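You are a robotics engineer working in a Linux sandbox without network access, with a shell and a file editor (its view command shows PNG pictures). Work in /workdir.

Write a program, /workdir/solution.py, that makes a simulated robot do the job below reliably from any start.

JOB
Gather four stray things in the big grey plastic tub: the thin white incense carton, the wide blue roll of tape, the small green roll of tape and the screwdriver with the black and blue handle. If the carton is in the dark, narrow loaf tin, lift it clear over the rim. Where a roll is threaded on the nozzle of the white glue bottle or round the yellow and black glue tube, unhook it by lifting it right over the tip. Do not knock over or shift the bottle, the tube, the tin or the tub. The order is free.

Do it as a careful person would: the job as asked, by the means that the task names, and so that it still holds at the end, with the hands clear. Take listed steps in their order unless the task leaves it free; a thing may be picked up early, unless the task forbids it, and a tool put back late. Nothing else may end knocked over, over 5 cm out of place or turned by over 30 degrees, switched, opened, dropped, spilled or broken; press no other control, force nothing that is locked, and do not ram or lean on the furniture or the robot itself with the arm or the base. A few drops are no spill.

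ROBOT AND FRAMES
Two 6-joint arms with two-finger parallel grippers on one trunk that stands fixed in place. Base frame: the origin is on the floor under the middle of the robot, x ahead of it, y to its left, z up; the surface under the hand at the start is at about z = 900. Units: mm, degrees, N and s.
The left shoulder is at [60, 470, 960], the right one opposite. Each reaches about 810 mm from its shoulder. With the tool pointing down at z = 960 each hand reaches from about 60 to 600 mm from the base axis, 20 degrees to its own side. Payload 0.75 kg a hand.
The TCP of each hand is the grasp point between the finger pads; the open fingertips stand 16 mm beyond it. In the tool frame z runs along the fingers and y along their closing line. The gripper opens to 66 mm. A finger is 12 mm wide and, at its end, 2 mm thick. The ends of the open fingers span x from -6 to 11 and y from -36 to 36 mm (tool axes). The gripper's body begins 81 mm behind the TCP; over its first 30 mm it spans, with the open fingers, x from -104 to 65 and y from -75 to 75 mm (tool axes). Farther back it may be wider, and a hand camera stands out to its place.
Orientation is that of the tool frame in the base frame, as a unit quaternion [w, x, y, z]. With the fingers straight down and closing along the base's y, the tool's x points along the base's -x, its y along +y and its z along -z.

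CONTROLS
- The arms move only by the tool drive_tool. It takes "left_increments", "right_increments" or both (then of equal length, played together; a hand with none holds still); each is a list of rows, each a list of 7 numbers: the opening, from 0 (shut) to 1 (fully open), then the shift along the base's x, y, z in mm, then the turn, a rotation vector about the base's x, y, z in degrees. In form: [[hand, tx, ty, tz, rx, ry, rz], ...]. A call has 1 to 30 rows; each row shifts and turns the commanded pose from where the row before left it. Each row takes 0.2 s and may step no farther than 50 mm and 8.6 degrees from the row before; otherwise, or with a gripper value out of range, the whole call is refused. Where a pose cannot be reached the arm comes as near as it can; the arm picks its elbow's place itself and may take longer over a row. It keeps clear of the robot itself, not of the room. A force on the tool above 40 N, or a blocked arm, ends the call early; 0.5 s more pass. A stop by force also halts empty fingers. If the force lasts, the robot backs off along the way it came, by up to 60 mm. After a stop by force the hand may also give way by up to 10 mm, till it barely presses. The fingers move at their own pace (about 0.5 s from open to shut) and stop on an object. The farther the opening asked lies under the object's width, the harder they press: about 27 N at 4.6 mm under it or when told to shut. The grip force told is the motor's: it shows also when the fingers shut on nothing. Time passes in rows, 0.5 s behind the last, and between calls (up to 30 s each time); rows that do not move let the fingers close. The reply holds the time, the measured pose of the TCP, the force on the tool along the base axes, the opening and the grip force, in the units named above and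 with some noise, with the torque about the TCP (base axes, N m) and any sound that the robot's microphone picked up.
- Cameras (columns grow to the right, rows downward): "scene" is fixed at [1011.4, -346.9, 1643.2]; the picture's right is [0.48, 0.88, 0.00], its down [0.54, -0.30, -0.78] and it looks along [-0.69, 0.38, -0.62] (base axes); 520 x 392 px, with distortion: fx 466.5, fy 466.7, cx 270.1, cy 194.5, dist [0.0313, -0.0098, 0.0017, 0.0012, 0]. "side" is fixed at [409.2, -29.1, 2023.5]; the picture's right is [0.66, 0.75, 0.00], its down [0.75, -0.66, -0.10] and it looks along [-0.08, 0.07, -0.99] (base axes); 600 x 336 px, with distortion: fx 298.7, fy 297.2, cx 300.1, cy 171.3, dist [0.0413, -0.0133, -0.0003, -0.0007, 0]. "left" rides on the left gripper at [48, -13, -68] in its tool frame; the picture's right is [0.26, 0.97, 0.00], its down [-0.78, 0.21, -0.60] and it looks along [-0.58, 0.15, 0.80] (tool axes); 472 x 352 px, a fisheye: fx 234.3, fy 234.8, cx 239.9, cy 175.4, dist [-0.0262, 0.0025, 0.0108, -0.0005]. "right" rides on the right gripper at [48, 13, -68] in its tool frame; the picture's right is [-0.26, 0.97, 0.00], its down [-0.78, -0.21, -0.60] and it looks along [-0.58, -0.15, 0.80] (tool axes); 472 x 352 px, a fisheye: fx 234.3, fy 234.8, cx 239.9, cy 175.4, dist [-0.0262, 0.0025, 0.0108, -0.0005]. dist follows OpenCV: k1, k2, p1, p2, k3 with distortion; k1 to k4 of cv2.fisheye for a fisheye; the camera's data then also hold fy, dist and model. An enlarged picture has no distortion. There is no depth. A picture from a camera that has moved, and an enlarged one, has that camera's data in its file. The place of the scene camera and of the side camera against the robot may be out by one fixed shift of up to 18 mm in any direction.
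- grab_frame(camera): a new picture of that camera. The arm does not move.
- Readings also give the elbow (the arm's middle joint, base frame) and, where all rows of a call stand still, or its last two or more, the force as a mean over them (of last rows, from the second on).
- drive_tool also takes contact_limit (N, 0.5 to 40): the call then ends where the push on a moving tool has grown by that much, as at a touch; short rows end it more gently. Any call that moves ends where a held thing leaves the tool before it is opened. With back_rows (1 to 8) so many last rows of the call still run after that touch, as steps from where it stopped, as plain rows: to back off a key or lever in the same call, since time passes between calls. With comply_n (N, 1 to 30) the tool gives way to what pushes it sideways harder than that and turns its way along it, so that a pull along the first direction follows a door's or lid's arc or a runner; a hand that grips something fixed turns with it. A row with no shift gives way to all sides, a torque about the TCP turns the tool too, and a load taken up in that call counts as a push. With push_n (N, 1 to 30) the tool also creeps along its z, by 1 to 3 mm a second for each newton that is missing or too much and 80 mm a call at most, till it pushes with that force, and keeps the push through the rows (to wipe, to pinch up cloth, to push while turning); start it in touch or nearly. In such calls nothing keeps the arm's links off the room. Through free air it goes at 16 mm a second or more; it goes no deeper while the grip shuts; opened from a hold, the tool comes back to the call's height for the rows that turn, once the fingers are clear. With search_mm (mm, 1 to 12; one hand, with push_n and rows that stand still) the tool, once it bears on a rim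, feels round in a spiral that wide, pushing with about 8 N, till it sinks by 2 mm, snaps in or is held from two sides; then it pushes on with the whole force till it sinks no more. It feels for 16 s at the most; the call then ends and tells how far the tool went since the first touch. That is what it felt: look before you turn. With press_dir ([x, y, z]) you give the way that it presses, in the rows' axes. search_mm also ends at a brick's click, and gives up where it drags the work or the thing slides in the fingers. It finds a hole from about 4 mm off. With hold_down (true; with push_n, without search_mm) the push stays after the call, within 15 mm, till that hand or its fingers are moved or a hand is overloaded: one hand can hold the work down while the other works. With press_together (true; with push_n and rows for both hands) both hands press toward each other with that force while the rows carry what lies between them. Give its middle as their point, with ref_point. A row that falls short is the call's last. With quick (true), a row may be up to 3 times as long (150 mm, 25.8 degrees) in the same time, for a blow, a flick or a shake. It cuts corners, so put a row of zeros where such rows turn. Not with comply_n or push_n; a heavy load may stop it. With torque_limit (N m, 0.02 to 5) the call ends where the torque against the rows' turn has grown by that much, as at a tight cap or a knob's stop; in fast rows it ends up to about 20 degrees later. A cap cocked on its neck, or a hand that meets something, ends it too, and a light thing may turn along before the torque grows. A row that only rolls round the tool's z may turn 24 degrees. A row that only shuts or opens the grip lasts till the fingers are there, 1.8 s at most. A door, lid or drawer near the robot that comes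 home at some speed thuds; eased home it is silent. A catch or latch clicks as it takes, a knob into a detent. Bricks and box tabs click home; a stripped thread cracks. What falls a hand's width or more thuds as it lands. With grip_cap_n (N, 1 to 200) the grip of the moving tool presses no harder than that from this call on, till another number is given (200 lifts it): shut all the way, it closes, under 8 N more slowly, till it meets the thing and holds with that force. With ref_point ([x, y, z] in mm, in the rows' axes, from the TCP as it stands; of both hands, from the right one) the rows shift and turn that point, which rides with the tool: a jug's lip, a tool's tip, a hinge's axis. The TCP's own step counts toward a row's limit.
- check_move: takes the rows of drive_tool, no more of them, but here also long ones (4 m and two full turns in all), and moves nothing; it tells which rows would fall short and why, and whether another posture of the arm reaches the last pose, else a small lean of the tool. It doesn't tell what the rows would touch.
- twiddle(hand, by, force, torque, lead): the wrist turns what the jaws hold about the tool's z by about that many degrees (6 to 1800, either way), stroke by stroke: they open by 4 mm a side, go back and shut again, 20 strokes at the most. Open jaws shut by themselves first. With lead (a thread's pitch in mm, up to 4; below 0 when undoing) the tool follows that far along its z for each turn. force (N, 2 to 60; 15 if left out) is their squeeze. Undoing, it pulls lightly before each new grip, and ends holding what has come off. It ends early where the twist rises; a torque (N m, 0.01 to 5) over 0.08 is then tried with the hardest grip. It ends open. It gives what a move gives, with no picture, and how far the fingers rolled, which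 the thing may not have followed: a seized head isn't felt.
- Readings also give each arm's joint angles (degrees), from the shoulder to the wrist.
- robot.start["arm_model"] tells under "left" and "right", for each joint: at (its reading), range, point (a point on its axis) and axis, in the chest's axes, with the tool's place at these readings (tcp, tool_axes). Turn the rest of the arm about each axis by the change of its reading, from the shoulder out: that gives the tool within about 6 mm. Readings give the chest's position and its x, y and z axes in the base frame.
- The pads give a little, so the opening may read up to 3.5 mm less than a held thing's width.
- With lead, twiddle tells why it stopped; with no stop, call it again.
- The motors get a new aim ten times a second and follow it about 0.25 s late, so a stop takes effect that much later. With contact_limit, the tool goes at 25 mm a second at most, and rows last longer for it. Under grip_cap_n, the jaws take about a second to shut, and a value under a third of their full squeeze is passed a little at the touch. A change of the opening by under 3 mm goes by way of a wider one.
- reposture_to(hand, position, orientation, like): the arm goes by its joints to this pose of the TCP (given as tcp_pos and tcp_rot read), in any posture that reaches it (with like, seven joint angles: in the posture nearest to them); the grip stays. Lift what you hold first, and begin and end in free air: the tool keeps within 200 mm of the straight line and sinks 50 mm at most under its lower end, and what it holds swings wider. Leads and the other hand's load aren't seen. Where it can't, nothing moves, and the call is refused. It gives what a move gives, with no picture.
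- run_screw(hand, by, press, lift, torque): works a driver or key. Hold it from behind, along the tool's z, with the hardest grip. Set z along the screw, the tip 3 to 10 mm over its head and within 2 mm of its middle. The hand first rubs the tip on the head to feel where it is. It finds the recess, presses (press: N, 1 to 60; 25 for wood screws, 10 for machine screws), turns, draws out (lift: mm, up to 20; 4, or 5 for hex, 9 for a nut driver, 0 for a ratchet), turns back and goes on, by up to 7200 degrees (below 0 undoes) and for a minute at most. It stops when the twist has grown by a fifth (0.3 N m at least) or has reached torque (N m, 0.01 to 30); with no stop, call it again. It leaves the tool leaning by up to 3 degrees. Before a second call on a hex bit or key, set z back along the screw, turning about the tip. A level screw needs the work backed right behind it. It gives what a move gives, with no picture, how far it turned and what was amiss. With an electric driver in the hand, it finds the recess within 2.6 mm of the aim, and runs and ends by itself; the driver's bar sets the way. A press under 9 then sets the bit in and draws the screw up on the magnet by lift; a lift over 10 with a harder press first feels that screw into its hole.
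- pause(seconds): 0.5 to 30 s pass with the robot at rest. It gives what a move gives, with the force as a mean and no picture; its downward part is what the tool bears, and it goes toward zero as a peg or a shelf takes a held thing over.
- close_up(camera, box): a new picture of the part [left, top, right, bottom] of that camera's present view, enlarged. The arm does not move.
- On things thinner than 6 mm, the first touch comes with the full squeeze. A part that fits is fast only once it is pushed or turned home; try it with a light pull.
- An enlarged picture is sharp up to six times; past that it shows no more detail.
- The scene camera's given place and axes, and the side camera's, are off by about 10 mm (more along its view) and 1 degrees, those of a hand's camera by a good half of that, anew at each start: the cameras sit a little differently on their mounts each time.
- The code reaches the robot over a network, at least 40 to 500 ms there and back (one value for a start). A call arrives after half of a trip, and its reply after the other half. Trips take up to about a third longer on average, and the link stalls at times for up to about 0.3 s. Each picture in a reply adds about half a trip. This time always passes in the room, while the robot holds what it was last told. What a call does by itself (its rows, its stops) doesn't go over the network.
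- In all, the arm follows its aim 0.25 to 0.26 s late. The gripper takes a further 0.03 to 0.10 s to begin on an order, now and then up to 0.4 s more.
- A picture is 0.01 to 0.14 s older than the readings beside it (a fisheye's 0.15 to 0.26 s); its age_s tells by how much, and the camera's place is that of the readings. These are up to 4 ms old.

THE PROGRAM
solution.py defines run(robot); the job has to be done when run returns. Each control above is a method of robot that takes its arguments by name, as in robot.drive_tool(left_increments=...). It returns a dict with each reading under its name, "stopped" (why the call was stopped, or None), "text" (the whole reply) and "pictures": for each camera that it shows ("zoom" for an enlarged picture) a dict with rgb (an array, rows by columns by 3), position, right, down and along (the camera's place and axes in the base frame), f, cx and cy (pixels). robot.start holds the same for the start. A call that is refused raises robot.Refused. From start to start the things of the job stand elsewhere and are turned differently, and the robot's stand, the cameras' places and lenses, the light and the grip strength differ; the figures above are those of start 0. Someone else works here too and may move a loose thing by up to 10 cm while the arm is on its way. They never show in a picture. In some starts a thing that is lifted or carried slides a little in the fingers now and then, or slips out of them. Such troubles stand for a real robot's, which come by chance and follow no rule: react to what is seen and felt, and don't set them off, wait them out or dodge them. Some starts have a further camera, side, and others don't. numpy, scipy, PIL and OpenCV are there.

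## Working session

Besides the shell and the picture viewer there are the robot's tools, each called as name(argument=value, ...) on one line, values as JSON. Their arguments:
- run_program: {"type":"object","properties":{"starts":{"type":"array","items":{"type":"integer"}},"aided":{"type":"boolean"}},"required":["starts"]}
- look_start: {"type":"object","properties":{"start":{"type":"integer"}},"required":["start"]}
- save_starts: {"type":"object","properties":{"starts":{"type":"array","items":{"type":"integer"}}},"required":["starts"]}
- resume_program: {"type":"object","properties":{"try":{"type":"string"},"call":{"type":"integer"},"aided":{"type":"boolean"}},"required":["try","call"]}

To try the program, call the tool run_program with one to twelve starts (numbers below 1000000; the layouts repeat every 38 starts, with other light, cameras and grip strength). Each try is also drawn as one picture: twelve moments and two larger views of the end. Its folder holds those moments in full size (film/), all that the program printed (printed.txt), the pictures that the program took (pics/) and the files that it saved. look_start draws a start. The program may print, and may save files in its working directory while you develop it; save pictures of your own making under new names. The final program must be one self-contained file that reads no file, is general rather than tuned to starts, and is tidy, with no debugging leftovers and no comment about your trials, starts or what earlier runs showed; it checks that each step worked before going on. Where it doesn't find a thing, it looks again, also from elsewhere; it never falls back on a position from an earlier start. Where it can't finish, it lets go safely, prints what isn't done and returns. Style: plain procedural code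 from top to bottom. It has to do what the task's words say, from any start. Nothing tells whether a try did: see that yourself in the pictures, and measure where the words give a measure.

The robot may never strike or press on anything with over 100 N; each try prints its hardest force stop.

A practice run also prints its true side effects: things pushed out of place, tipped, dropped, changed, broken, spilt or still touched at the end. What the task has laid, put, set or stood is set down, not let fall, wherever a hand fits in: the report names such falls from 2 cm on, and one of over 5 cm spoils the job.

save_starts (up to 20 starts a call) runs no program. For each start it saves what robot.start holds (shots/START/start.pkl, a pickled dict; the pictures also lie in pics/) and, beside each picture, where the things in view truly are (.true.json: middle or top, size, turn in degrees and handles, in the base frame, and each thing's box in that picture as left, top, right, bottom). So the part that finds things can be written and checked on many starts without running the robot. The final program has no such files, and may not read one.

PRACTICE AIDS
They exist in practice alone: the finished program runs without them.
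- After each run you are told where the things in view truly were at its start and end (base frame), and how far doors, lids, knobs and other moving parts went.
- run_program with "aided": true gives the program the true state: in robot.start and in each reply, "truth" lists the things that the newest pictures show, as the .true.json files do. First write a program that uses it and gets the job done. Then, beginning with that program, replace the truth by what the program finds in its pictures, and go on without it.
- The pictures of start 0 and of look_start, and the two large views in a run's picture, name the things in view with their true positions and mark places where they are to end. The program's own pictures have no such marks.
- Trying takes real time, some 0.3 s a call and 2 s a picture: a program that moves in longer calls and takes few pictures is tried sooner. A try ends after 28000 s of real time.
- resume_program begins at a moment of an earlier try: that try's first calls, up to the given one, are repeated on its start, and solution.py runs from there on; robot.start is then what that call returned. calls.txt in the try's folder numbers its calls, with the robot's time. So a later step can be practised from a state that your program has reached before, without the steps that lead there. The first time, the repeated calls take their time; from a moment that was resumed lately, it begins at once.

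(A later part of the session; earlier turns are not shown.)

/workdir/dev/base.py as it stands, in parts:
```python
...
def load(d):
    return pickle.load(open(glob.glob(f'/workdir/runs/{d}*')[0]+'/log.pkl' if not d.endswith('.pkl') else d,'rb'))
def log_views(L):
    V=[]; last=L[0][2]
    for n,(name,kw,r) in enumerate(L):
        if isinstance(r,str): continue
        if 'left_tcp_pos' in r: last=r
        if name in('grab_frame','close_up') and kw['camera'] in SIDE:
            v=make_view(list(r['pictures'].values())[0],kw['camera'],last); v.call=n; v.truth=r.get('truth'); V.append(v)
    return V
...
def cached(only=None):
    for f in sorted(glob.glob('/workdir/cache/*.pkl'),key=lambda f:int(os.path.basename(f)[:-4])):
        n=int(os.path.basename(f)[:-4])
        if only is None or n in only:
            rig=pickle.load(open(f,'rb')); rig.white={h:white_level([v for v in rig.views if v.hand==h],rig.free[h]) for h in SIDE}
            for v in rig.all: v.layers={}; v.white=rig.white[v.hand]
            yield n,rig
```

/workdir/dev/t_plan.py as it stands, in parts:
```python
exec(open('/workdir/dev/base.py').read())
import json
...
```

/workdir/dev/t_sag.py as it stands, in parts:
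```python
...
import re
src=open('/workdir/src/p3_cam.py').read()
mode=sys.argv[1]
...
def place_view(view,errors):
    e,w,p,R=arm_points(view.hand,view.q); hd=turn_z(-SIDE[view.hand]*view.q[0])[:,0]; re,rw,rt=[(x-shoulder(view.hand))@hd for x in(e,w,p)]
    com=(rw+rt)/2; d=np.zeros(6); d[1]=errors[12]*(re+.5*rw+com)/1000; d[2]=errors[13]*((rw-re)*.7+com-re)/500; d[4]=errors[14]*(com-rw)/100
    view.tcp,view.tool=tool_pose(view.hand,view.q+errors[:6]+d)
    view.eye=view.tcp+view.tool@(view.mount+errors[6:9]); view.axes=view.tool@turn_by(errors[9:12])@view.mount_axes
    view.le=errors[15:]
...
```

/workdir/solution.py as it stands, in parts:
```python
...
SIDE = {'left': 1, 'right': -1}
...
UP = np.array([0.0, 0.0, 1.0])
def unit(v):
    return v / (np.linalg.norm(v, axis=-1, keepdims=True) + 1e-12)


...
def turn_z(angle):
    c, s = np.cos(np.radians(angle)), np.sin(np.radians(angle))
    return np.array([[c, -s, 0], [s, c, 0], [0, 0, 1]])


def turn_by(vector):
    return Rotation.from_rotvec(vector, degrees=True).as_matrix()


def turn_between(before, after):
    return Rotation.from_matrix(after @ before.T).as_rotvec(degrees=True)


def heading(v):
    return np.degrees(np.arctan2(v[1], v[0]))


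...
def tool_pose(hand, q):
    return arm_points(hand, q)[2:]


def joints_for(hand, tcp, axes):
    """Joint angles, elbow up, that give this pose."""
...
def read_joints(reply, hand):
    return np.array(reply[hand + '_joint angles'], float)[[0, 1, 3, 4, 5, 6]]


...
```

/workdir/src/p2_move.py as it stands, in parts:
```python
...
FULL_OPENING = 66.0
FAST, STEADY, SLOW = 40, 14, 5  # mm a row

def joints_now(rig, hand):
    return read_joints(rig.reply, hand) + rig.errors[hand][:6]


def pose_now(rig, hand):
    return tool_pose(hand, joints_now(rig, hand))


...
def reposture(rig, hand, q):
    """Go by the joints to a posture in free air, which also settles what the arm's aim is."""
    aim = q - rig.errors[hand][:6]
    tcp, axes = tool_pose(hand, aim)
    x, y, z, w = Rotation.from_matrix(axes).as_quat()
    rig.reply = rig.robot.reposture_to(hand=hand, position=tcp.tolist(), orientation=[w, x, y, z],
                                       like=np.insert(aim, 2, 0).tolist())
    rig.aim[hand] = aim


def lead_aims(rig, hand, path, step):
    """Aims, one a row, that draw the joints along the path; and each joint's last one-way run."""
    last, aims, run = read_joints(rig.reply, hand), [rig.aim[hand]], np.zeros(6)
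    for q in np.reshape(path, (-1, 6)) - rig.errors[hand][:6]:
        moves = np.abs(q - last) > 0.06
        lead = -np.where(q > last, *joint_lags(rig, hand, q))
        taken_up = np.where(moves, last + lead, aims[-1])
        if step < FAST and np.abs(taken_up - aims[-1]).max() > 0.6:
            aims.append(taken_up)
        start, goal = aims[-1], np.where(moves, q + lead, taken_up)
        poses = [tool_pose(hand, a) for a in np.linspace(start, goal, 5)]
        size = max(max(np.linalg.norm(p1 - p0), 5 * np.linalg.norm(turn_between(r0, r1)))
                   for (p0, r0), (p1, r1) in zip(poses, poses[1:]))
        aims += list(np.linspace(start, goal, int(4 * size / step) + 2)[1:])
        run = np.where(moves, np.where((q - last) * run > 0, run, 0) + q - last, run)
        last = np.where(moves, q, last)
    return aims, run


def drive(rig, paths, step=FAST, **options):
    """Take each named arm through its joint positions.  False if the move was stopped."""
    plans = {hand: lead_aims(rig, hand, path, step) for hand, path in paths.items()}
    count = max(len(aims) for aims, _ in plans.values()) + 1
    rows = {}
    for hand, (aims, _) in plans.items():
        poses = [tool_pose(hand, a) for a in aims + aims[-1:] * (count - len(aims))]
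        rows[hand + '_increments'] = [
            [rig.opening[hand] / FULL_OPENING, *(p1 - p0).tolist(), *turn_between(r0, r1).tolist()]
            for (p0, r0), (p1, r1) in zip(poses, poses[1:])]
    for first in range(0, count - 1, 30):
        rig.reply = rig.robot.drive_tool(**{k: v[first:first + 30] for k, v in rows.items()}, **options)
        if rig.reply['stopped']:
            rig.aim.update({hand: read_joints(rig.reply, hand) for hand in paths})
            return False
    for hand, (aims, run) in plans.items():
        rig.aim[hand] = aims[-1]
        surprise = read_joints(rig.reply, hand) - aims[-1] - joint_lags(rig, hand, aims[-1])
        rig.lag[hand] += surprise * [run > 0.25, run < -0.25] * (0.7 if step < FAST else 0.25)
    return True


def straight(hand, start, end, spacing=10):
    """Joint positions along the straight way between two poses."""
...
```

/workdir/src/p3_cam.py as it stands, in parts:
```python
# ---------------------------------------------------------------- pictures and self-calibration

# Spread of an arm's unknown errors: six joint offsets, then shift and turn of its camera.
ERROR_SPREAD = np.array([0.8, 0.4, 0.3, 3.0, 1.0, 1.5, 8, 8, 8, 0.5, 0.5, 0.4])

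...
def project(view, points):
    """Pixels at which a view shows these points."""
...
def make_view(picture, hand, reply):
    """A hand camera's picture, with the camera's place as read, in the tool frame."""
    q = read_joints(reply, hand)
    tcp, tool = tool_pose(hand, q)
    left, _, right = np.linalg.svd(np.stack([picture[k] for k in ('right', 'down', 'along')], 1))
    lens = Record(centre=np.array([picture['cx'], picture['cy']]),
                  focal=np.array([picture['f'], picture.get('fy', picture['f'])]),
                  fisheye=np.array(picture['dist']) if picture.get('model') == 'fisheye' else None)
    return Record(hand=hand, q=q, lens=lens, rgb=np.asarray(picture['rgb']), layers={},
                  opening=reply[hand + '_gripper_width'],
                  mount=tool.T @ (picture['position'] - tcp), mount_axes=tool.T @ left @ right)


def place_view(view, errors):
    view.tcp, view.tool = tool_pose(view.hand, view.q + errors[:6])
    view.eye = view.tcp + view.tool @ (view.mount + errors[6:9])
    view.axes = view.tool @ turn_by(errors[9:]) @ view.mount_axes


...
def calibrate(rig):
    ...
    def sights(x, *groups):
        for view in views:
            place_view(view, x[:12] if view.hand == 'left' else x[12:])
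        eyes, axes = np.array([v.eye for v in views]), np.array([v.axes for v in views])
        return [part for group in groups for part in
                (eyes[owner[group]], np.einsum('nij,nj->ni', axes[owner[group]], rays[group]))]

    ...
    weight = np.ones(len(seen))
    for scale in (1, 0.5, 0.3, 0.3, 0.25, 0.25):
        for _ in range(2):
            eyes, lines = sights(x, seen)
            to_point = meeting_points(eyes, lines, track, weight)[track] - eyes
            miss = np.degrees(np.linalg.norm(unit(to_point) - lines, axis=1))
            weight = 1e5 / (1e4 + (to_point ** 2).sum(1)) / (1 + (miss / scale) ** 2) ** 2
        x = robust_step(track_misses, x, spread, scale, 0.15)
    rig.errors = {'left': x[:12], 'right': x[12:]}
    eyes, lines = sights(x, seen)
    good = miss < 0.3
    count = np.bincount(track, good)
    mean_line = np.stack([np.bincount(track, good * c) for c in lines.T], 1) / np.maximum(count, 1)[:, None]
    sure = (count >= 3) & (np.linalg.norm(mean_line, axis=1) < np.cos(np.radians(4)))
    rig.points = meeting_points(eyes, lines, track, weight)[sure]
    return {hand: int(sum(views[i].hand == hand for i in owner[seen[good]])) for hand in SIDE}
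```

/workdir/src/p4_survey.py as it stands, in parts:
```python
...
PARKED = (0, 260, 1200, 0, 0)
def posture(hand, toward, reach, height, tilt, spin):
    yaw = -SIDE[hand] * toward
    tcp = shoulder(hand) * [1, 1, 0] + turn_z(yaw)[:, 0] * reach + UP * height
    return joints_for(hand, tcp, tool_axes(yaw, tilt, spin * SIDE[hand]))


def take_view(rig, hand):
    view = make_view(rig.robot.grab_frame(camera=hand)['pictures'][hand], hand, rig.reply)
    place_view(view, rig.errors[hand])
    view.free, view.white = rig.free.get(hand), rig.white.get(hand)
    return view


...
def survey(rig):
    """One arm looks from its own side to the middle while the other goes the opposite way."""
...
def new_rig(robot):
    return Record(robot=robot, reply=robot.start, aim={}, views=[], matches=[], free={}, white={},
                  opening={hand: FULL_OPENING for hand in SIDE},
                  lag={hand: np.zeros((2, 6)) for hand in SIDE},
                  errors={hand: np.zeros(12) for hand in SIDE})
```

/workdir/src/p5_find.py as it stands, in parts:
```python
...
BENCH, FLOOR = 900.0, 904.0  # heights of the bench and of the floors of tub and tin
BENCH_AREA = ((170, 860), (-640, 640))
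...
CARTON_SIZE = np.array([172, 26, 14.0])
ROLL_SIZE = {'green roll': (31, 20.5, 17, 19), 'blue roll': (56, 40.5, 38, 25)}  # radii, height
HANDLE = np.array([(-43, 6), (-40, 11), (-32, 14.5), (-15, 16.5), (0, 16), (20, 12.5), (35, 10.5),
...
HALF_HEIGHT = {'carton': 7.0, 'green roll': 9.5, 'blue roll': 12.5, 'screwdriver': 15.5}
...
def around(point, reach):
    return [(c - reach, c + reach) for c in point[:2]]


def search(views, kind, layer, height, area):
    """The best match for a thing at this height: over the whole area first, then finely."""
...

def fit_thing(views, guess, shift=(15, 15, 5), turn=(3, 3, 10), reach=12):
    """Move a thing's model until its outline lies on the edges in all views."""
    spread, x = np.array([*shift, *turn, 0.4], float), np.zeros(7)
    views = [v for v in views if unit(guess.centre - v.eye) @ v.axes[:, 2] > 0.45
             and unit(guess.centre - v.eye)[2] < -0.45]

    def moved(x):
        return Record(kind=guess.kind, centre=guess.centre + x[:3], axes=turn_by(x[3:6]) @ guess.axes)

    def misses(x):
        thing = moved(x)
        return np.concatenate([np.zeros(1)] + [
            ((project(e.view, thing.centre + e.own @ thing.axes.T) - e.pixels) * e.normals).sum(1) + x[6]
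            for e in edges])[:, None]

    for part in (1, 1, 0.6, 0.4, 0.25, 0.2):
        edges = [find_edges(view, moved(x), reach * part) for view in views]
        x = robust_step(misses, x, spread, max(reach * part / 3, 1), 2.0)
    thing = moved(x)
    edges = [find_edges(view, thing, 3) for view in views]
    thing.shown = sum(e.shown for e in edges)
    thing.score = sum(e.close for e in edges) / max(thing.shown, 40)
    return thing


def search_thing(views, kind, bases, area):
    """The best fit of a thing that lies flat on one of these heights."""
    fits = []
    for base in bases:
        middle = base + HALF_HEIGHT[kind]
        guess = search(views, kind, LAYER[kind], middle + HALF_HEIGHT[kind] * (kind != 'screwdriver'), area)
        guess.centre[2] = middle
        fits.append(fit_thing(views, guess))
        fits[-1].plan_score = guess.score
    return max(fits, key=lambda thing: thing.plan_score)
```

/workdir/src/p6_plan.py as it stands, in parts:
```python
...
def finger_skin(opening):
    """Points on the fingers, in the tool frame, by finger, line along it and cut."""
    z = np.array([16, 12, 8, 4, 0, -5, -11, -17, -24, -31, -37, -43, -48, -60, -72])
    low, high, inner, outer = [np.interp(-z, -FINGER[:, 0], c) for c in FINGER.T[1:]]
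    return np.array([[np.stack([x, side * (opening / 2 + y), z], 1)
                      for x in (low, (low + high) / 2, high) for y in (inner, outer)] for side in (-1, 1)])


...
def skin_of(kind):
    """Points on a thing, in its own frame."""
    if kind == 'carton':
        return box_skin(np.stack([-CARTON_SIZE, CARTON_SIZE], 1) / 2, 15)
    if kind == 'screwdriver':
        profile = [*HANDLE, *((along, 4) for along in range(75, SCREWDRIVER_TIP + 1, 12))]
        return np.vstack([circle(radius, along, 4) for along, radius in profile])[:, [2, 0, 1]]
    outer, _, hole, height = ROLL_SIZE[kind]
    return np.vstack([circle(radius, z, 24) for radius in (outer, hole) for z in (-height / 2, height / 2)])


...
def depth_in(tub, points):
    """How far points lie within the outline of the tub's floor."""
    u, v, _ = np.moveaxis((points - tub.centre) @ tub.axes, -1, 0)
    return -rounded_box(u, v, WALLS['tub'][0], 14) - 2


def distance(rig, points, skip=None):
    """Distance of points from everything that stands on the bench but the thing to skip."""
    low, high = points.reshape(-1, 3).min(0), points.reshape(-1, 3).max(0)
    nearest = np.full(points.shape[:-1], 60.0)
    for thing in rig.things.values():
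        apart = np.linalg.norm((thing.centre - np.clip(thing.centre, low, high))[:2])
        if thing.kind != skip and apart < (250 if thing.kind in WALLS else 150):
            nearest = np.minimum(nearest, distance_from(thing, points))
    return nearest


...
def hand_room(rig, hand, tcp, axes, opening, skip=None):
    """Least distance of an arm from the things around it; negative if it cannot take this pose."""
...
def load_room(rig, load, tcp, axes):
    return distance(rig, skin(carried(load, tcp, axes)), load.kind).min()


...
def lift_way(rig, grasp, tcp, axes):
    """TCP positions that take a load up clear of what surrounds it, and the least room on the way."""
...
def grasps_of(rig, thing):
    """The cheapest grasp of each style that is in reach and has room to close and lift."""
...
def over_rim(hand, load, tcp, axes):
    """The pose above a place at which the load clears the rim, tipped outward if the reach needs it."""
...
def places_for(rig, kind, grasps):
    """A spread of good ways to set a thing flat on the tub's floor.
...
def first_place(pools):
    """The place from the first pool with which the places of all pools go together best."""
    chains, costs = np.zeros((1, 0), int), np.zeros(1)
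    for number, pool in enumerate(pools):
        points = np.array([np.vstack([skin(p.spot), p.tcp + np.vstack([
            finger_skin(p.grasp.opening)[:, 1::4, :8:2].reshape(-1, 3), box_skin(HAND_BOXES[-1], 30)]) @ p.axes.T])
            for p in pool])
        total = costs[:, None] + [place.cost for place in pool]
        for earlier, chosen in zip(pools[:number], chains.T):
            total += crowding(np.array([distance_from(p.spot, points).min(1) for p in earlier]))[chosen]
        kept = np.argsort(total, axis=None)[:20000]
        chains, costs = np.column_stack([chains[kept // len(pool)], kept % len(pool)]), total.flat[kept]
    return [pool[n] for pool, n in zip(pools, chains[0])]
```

View /workdir/view/a.png

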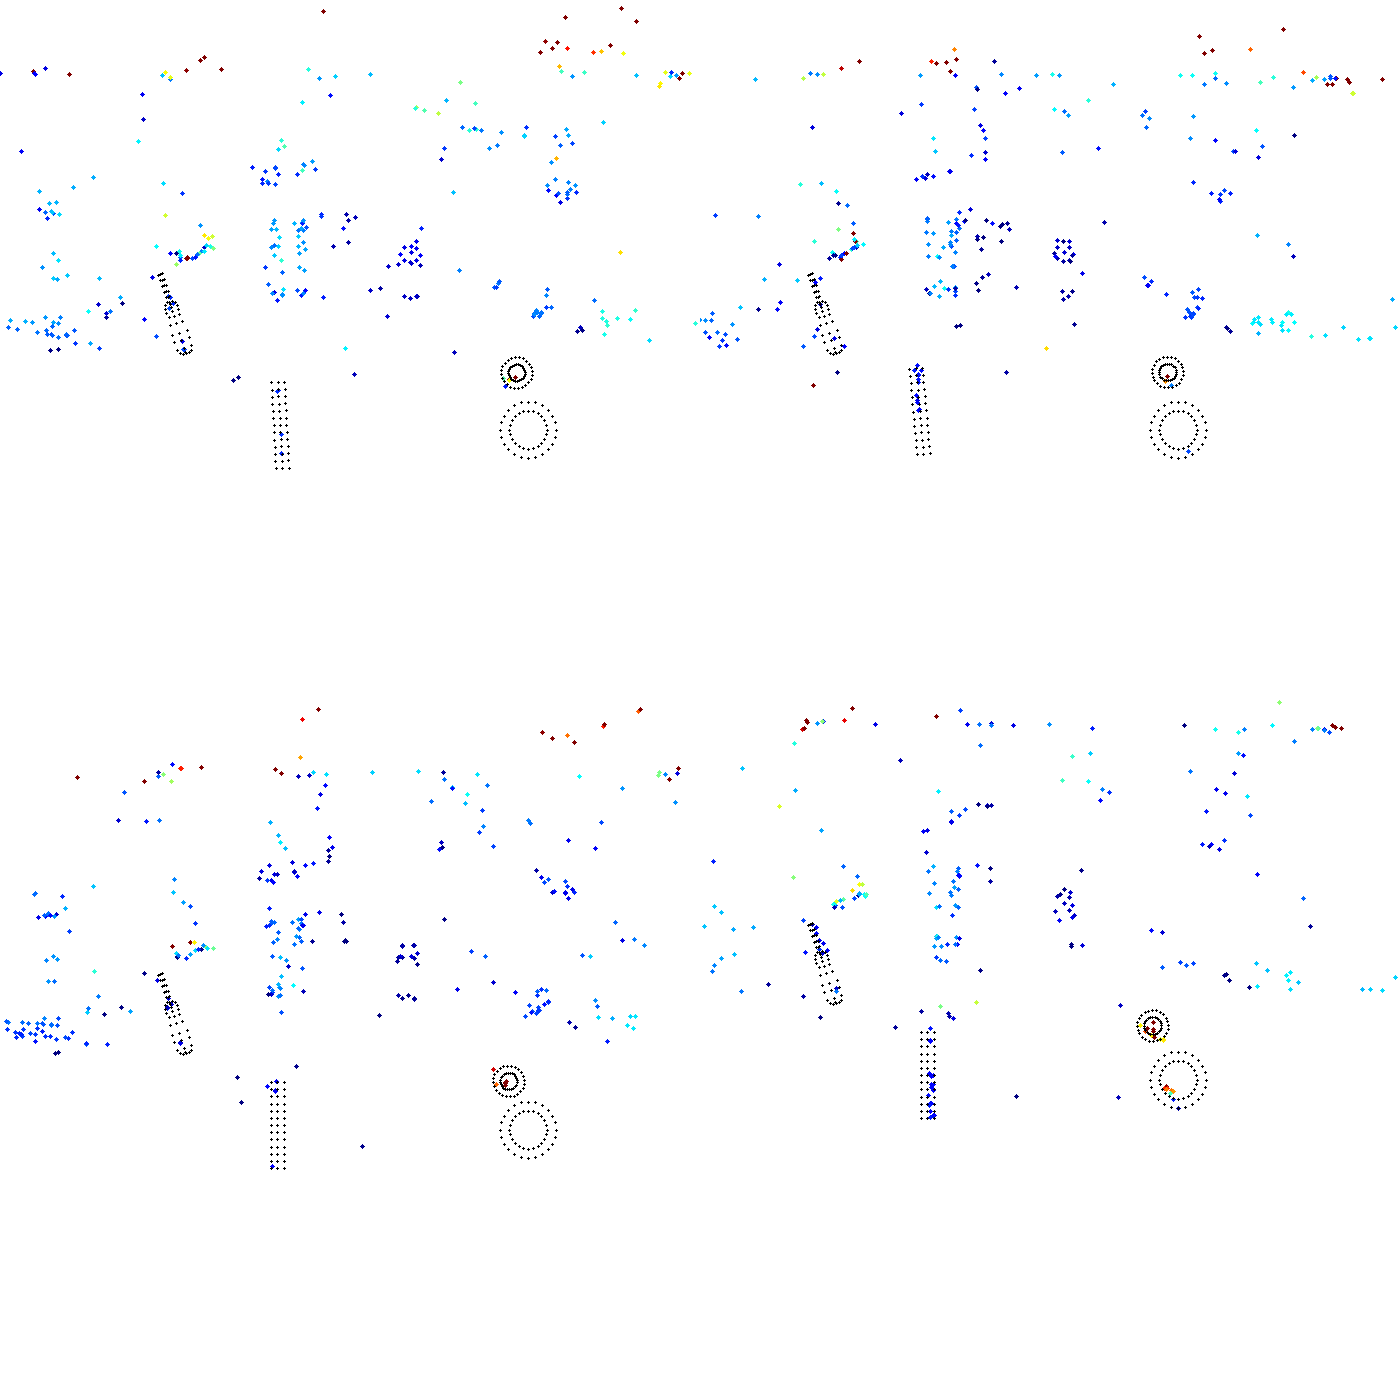

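```bash
cd /workdir; python - <<'E'
def sub(f,*pairs):
    s=open(f).read()
    for a,b in pairs:
        assert a in s,(f,a)
        s=s.replace(a,b)
    open(f,'w').write(s)
sub('src/p2_move.py',
('''def joints_now(rig, hand):
    return read_joints(rig.reply, hand) + rig.errors[hand][:6]
''','''def true_pose(hand, read, errors):
    tcp, axes = tool_pose(hand, read + errors[:6])
    return tcp - UP * errors[12], axes


def as_read(rig, hand, q):
    """What the joints read when the arm truly has this posture."""
    tcp, axes = tool_pose(hand, q)
    return joints_for(hand, tcp + UP * rig.errors[hand][12], axes) - rig.errors[hand][:6]
'''),
("    return tool_pose(hand, joints_now(rig, hand))","    return true_pose(hand, read_joints(rig.reply, hand), rig.errors[hand])"),
("aim = q - rig.errors[hand][:6]","aim = as_read(rig, hand, q)"),
("for q in np.reshape(path, (-1, 6)) - rig.errors[hand][:6]:","for q in [as_read(rig, hand, q) for q in np.reshape(path, (-1, 6))]:"),
("        rig.lag[hand] += surprise *","        rig.lag[hand] += np.clip(surprise, -0.5, 0.5) *"),
)
sub('src/p3_cam.py',
("six joint offsets, then shift and turn of its camera.","six joint offsets, shift and turn of its camera, and its sag."),
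("0.5, 0.5, 0.4])","0.5, 0.5, 0.4, 1.0])"),
("tool_pose(view.hand, view.q + errors[:6])","true_pose(view.hand, view.q, errors)"),
("turn_by(errors[9:])","turn_by(errors[9:12])"),
("x[:12] if view.hand == 'left' else x[12:]","x[:13] if view.hand == 'left' else x[13:]"),
("{'left': x[:12], 'right': x[12:]}","{'left': x[:13], 'right': x[13:]}"),
)
sub('src/p4_survey.py',("np.zeros(12)","np.zeros(13)"),("views=[], matches","things={}, views=[], matches"),
('''    view.free, view.white = rig.free.get(hand), rig.white.get(hand)
    return view''','''    if hand in rig.free:
        view.free, view.white = rig.free[hand] & beside_fingers(view), rig.white[hand]
    return view'''),
('''def take_view(''','''def beside_fingers(view):
    """Pixels that the fingers, at their present opening, do not hide."""
    shown = np.ones(view.rgb.shape[:2], np.uint8)
    for finger in project(view, view.tcp + finger_skin(round(view.opening)) @ view.tool.T).astype(np.int32):
        for cut in range(finger.shape[1] - 2):
            cv2.fillConvexPoly(shown, cv2.convexHull(finger[:, cut:cut + 2].reshape(-1, 2)), 0)
    return cv2.erode(shown, np.ones((7, 7))) > 0


def take_view('''))
sub('src/p5_find.py',
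('''    views = [v for v in views if unit(guess.centre - v.eye) @ v.axes[:, 2] > 0.45
             and unit(guess.centre - v.eye)[2] < -0.45]
''',''),
('''def fit_thing(''','''def facing(views, point):
    """The views that look down on a point."""
    return [v for v in views if unit(point - v.eye) @ v.axes[:, 2] > 0.45 and unit(point - v.eye)[2] < -0.45]


def fit_thing('''),
("fits.append(fit_thing(views, guess))","fits.append(fit_thing(facing(views, guess.centre), guess))"))
sub('src/p6_plan.py',("    return [pool[n] for pool, n in zip(pools, chains[0])]","    return [pool[n] for pool, n in zip(pools, chains[0])]"))
sub('dev/base.py',("np.zeros(12)","np.zeros(13)"),("            for v in rig.all: v.layers","            rig.errors={h:np.append(e,0)[:13] for h,e in rig.errors.items()}; rig.things={}\n            for v in rig.all: v.layers"))
E
cat > src/p7_job.py <<'E'
# ---------------------------------------------------------------- the job

ORDER = ('blue roll', 'screwdriver', 'carton', 'green roll')
LANDMARKS = (('tub', 'edges', 990), ('tin', 'edges', 970), ('bottle', 'purple', 1046), ('tube', 'yellow', 1042))
BASES = {'carton': [FLOOR], 'green roll': [BENCH + 2, 1021], 'blue roll': [BENCH], 'screwdriver': [BENCH]}


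def laid_flat(rig, thing):
    """A fitted thing, put level on the surface that it must lie on."""
    base = min(BASES[thing.kind] + [FLOOR] * int(depth_in(rig.things['tub'], thing.centre) > 0),
               key=lambda z: abs(z + HALF_HEIGHT[thing.kind] - thing.centre[2]))
    return Record(kind=thing.kind, centre=np.append(thing.centre[:2], base + HALF_HEIGHT[thing.kind]),
                  axes=turn_z(heading(thing.axes[:, 0])), score=thing.score)


def find_everything(rig):
    for kind, layer, height in LANDMARKS:
        rig.things[kind] = search(rig.views, kind, layer, height, BENCH_AREA)
    fits = [search_thing(rig.views, kind, BASES[kind], BENCH_AREA) for kind in ORDER]
    sag = np.median([fit.centre[2] - laid_flat(rig, fit).centre[2] for fit in fits if fit.kind != 'carton'])
    for hand in SIDE:
        rig.errors[hand][12] += sag
    for view in rig.views:
        place_view(view, rig.errors[view.hand])
    for kind, layer, height in LANDMARKS:
        rig.things[kind] = search(rig.views, kind, layer, height, around(rig.things[kind].centre, 200))
    for fit in fits:
        flat = laid_flat(rig, fit)
        rig.things[fit.kind] = laid_flat(rig, fit_thing(facing(rig.views, flat.centre), flat, (5, 5, 0.1), (0.1, 0.1, 3), 6))
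    if rig.things['green roll'].centre[2] > 1000:
        rig.things['bottle'].centre[:2] = rig.things['green roll'].centre[:2]


def set_grip(rig, hand, opening):
    rig.opening[hand] = opening
    rig.reply = rig.robot.drive_tool(**{hand + '_increments': [[opening / FULL_OPENING, 0, 0, 0, 0, 0, 0]] * 2})
    return rig.reply[hand + '_gripper_width']


def travel(rig, hand, tcp, axes, load=None):
    """Go to a pose by the joints, with the arm raised on the way as far as is needed to keep clear."""
    def room(q):
        pose = tool_pose(hand, q)
        return min(hand_room(rig, hand, *pose, FULL_OPENING, load and load.kind), load_room(rig, load, *pose) if load else 60)

    start, goal, share = joints_for(hand, *pose_now(rig, hand)), joints_for(hand, tcp, axes), np.linspace(0, 1, 25)
    needed = np.minimum(30, np.minimum(room(start) + 60 * share, room(goal) + 60 * share[::-1])) - 3
    for rise in range(0, 25, 2):
        path = np.linspace(start, goal, 25) - np.outer(np.minimum(1, 8 * share * (1 - share)), (0, rise, 0, 0, 0, 0))
        if all(room(q) >= least for q, least in zip(path, needed)):
            break
    note('travel', hand, rise)
    return drive(rig, {hand: path[3::3]}, CARRY if load else FAST)


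def move(rig, hand, tcp, axes, step=STEADY):
    return drive(rig, {hand: straight(hand, pose_now(rig, hand), (tcp, axes), step * 0.95)}, step)


def settle(rig, hand, tcp, axes, within):
    """Move to a pose slowly, and again until the tool is that near to it."""
    for _ in range(4):
        if not move(rig, hand, tcp, axes, SLOW):
            return False
        if np.linalg.norm(pose_now(rig, hand)[0] - tcp) < within:
            break
    return True


def look_at(rig, hand, kind):
    """Fit a thing anew to one picture from where the hand is; how far it has shifted."""
    before = rig.things[kind]
    fit = fit_thing([take_view(rig, hand)], before, (8, 8, 0.3), (0.1, 0.1, 5), 10)
    note('look', kind, fit.centre - before.centre, 'score %.2f of %d' % (fit.score, fit.shown))
    if fit.score < 0.3:
        return None
    rig.things[kind] = laid_flat(rig, fit)
    return rig.things[kind]


def grasp_pose(grasp, thing):
    """The tool's pose for a grasp, now that the thing is known to lie like this."""
    axes = grasp.axes if thing.kind in ROLL_SIZE else thing.axes @ grasp.load.axes.T
    return thing.centre - axes @ grasp.load.centre, axes


def look_in_hand(rig, hand, load):
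    view = take_view(rig, hand)
    view.eye, view.axes = (view.eye - view.tcp) @ view.tool, view.tool.T @ view.axes
    fit = fit_thing([view], load, (5, 2, 5), (4, 12, 3), 10)
    note('in hand', load.kind, fit.centre - load.centre, turn_between(load.axes, fit.axes), 'score %.2f of %d' % (fit.score, fit.shown), rig.reply[hand + '_gripper_width'])
    return fit


def pick(rig, grasp):
    hand, kind = grasp.hand, grasp.load.kind
    rig.opening[hand] = grasp.opening
    if not travel(rig, hand, grasp.tcp + grasp.back + UP * 65, grasp.axes) or not look_at(rig, hand, kind):
        return False
    tcp, axes = grasp_pose(grasp, rig.things[kind])
    if not move(rig, hand, tcp + grasp.back, axes) or not look_at(rig, hand, kind):
        return False
    tcp, axes = grasp_pose(grasp, rig.things[kind])
    if not settle(rig, hand, tcp + 0.5 * grasp.back, axes, 0.8) or not move(rig, hand, tcp, axes, SLOW):
        return False
    note('at grasp', pose_now(rig, hand)[0] - tcp)
    width = set_grip(rig, hand, 0)
    note('width', width)
    if abs(width - grasp.width) > 6:
        return False
    look_in_hand(rig, hand, grasp.load)
    way, _ = lift_way(rig, grasp, tcp, axes)
    return drive(rig, {hand: [joints_for(hand, point, axes) for point in way]}, SLOW)


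def put(rig, place):
    grasp, hand = place.grasp, place.grasp.hand
    look_in_hand(rig, hand, grasp.load)
    above = over_rim(hand, grasp.load, place.tcp, place.axes)
    if not travel(rig, hand, *above, grasp.load):
        return False
    look_in_hand(rig, hand, grasp.load)
    way = straight(hand, above, (place.tcp - UP * 2, place.axes), 9)
    if not drive(rig, {hand: way[:-3]}, STEADY) or not drive(rig, {hand: way[-3:]}, SLOW):
        return False
    note('at place', pose_now(rig, hand)[0] - place.tcp)
    set_grip(rig, hand, grasp.opening)
    rig.things[grasp.load.kind] = place.spot
    move(rig, hand, *above)
    look_at(rig, hand, grasp.load.kind)
    return True


def run(robot):
    rig = new_rig(robot)
    note(survey(rig))
    find_everything(rig)
    note({k: round(t.score, 2) for k, t in rig.things.items()}, 'sag', rig.errors['left'][12], rig.errors['right'][12])
    for number, kind in enumerate(ORDER):
        pools = [places_for(rig, k, grasps_of(rig, rig.things[k])) for k in ORDER[number:]]
        if not pools[0]:
            note('no place', kind)
            continue
        place = first_place([pool for pool in pools if pool])[0]
        hand = place.grasp.hand
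        note('plan', kind, place.grasp.style, place.spot.centre, place.room)
        done = pick(rig, place.grasp) and put(rig, place)
        if not done:
            note('FAILED', kind, rig.reply['stopped'])
            set_grip(rig, hand, place.grasp.opening)
            tcp, axes = pose_now(rig, hand)
            move(rig, hand, tcp + UP * 100, axes)
        rig.opening[hand] = FULL_OPENING
        travel(rig, hand, *tool_pose(hand, posture(hand, *PARKED)))
        reposture(rig, hand, posture(hand, *PARKED))
E
sed -i 's/^FAST, STEADY, SLOW = 40, 14, 5 .*/FAST, CARRY, STEADY, SLOW = 40, 25, 12, 5  # mm a row/' src/p2_move.py
cat > dev/proxy.py <<'E'

import pickle, time, traceback
np.set_printoptions(precision=1, suppress=True, linewidth=200)
NOTES = []
def note(*a):
    NOTES.append('%3d %5.1f ' % (len(PROXY.log), PROXY.t) + ' '.join(str(x) for x in a))
class Proxy:
    def __init__(s, robot):
        s.r = robot; s.start = robot.start; s.Refused = robot.Refused; s.log = [('start', {}, robot.start)]; s.t = 0
    def __getattr__(s, name):
        def call(**kw):
            try: r = getattr(s.r, name)(**kw)
            except s.Refused as e:
                s.log.append((name, kw, str(e))); note('REFUSED', e); raise
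            s.log.append((name, kw, r)); s.t = r.get('time', s.t)
            if r.get('stopped'): note('STOPPED', r['stopped'])
            if 'out of reach' in r.get('text', ''): note('OUT OF REACH')
            return r
        return call
_run = run
def run(robot):
    global PROXY
    PROXY = p = Proxy(robot); t = time.time()
    try: _run(p)
    except Exception: print(traceback.format_exc())
    finally:
        open('notes.txt', 'w').write('\n'.join(NOTES) + '\n')
        pickle.dump(p.log, open('log.pkl', 'wb')); print('real %.0f s, sim %.0f s, %d calls' % (time.time() - t, p.t, len(p.log)))
E
cat src/p*.py dev/proxy.py > solution.py; python -m pyflakes solution.py 2>/dev/null | head
cat > dev/fake.py <<'E'
# dry run: replays a logged survey, then an ideal arm with blank pictures
import sys,pickle,glob,copy
exec(open('/workdir/solution.py').read())
L=pickle.load(open(glob.glob(f'/workdir/runs/{sys.argv[1]}')[0]+'/log.pkl','rb'))
class Fake:
    class Refused(Exception): pass
    def __init__(s):
        s.start=L[0][2]; s.i=1; s.last=s.start; s.pose={}
    def nxt(s,name):
        if s.i<len(L) and L[s.i][0]==name:
            r=L[s.i][2]; s.i+=1
            if 'left_tcp_pos' in r: s.last=r
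            else: s.pic=r
            return r
        s.i=10**9
    def put(s,hand,tcp,axes):
        q=joints_for(hand,tcp,axes); s.last=dict(s.last); s.last[hand+'_joint angles']=np.insert(q,2,0).tolist(); s.pose[hand]=(tcp,axes)
    def drive_tool(s,**kw):
        r=s.nxt('drive_tool')
        if r: return r
        for hand in SIDE:
            rows=kw.get(hand+'_increments')
            if rows:
                assert len(rows)<=30
                tcp,axes=s.pose.get(hand) or tool_pose(hand,read_joints(s.last,hand))
                for row in rows:
                    assert np.linalg.norm(row[1:4])<50 and np.linalg.norm(row[4:])<8.6 and 0<=row[0]<=1
                    tcp=tcp+row[1:4]; axes=turn_by(row[4:])@axes
                s.put(hand,tcp,axes); s.last[hand+'_gripper_width']=max(rows[-1][0]*66,W[0]); s.last['time']+=0.2*len(rows)+0.6
        return s.last
    def reposture_to(s,hand,position,orientation,like):
        r=s.nxt('reposture_to')
        if r: return r
        s.put(hand,*tool_pose(hand,np.delete(like,2))); return s.last
    def grab_frame(s,camera):
        return s.nxt('grab_frame') or {'pictures':{camera:list(s.pic['pictures'].values())[0]}}
W=[0]
def look_at(rig,hand,kind):
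    take_view(rig,hand); W[0]={'blue roll':18,'green roll':62,'carton':26,'screwdriver':32}[kind]; return rig.things[kind]
import os; os.chdir('/tmp'); run(Fake()); print(open('notes.txt').read())
E
time python dev/fake.py 009_start12
```

```text
real 56 s, sim 260 s, 146 calls
 52  63.1 {'left': 782, 'right': 687}
 52  63.1 {'tub': 0.83, 'tin': 0.39, 'bottle': 0.32, 'tube': 0.68, 'blue roll': 0.79, 'screwdriver': 0.93, 'carton': 0.58, 'green roll': 0.85} sag 2.66370453578321 2.043242825066304
 52  63.1 plan blue roll ('right', 40, 0, np.float64(-0.0), np.float64(2.0), np.float64(0.0), False) [ 524.5 -182.   916.5] 4.806773859376676
 52  63.1 travel right 24
 60  75.9 at grasp [ 0.6 -0.3 -0.2]
 61  76.9 width 18
 62  76.9 in hand blue roll [0.1 0.1 0.1] [0. 2. 0.] score 0.06 of 63 18
 65  87.5 in hand blue roll [0. 0. 0.] [0. 0. 0.] score 0.00 of 65 18
 65  87.5 travel right 24
 68  97.7 in hand blue roll [0. 0. 0.] [0. 0. 0.] score 0.00 of 56 18
 70 103.1 at place [-2.  -0.6 -4. ]
 73 107.5 travel right 24
 75 112.7 plan screwdriver ('left', 40, 0, np.float64(0.0), np.float64(0.0), np.float64(0.0), np.False_) [ 443.5 -110.   919.5] 9.887544063047216
 75 112.7 travel left 24
 84 129.7 at grasp [ 2.6 -0.9 -3.8]
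 85 130.7 width 32
 86 130.7 in hand screwdriver [0. 0. 0.] [0. 0. 0.] score 0.00 of 0 32
 89 138.7 in hand screwdriver [0. 0. 0.] [0. 0. 0.] score 0.00 of 6 32
 89 138.7 travel left 24
 92 147.7 in hand screwdriver [-0.6  0.1 -1.1] [-0.3 -7.1 -0.2] score 0.10 of 8 32
 94 154.3 at place [11.5 -0.8 13.3]
 97 158.9 travel left 0
 99 164.5 plan carton ('left', 20, 0, np.float64(0.0), np.float64(0.0), np.float64(0.0), False) [506.5 -74.  911. ] 3.001495767334177
 99 164.5 travel left 24
108 182.1 at grasp [-1.4  5.1 -2.5]
109 183.1 width 26
110 183.1 in hand carton [0. 0. 0.] [0. 0. 0.] score 0.00 of 41 26
113 190.5 in hand carton [ 1.1 -0.1  1. ] [ 0.1  1.1 -0. ] score 0.26 of 46 26
113 190.5 travel left 24
116 198.5 in hand carton [-0.6  0.  -0.9] [-0.3  1.5  0. ] score 0.29 of 42 26
118 205.1 at place [-0.4 -0.5 -1.5]
121 210.3 travel left 24
123 216.1 plan green roll ('right', 25, 0, np.float64(0.0), np.float64(0.0), np.float64(0.0), False) [533.5 -20.  913.5] 15.599603930752156
123 216.1 travel right 24
132 230.7 at grasp [2.1 1.4 8. ]
133 231.7 width 62
134 231.7 in hand green roll [-0.1 -0.  -0. ] [ 0.   0.5 -0. ] score 0.01 of 67 62
136 236.9 in hand green roll [0. 0. 0.] [0. 0. 0.] score 0.00 of 69 62
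136 236.9 travel right 24
139 244.9 in hand green roll [0. 0. 0.] [0. 0. 0.] score 0.00 of 42 62
141 249.9 at place [-0.1  1.6  0.6]
144 254.1 travel right 24

real	0m56.819s
user	0m59.614s
sys	0m1.144s
```

```bash
cd /workdir; sed -i 's/nearest = np.full(points.shape\[:-1\], 60.0)/nearest = np.full(points.shape[:-1], 100.0)/; s/(250 if thing.kind in WALLS else 150)/(270 if thing.kind in WALLS else 170)/' src/p6_plan.py; cat src/p*.py dev/proxy.py > solution.py; python dev/fake.py 009_start12 | grep -E "travel|real"
```

```text
real 58 s, sim 240 s, 143 calls
 52  63.1 travel right 8
 65  86.5 travel right 4
 73 105.1 travel right 0
 75 109.1 travel left 0
 89 133.7 travel left 2
 96 151.1 travel left 0
 98 156.7 travel left 0
112 181.7 travel left 2
119 197.7 travel left 0
121 202.7 travel right 0
134 221.5 travel right 2
141 235.9 travel right 0
```

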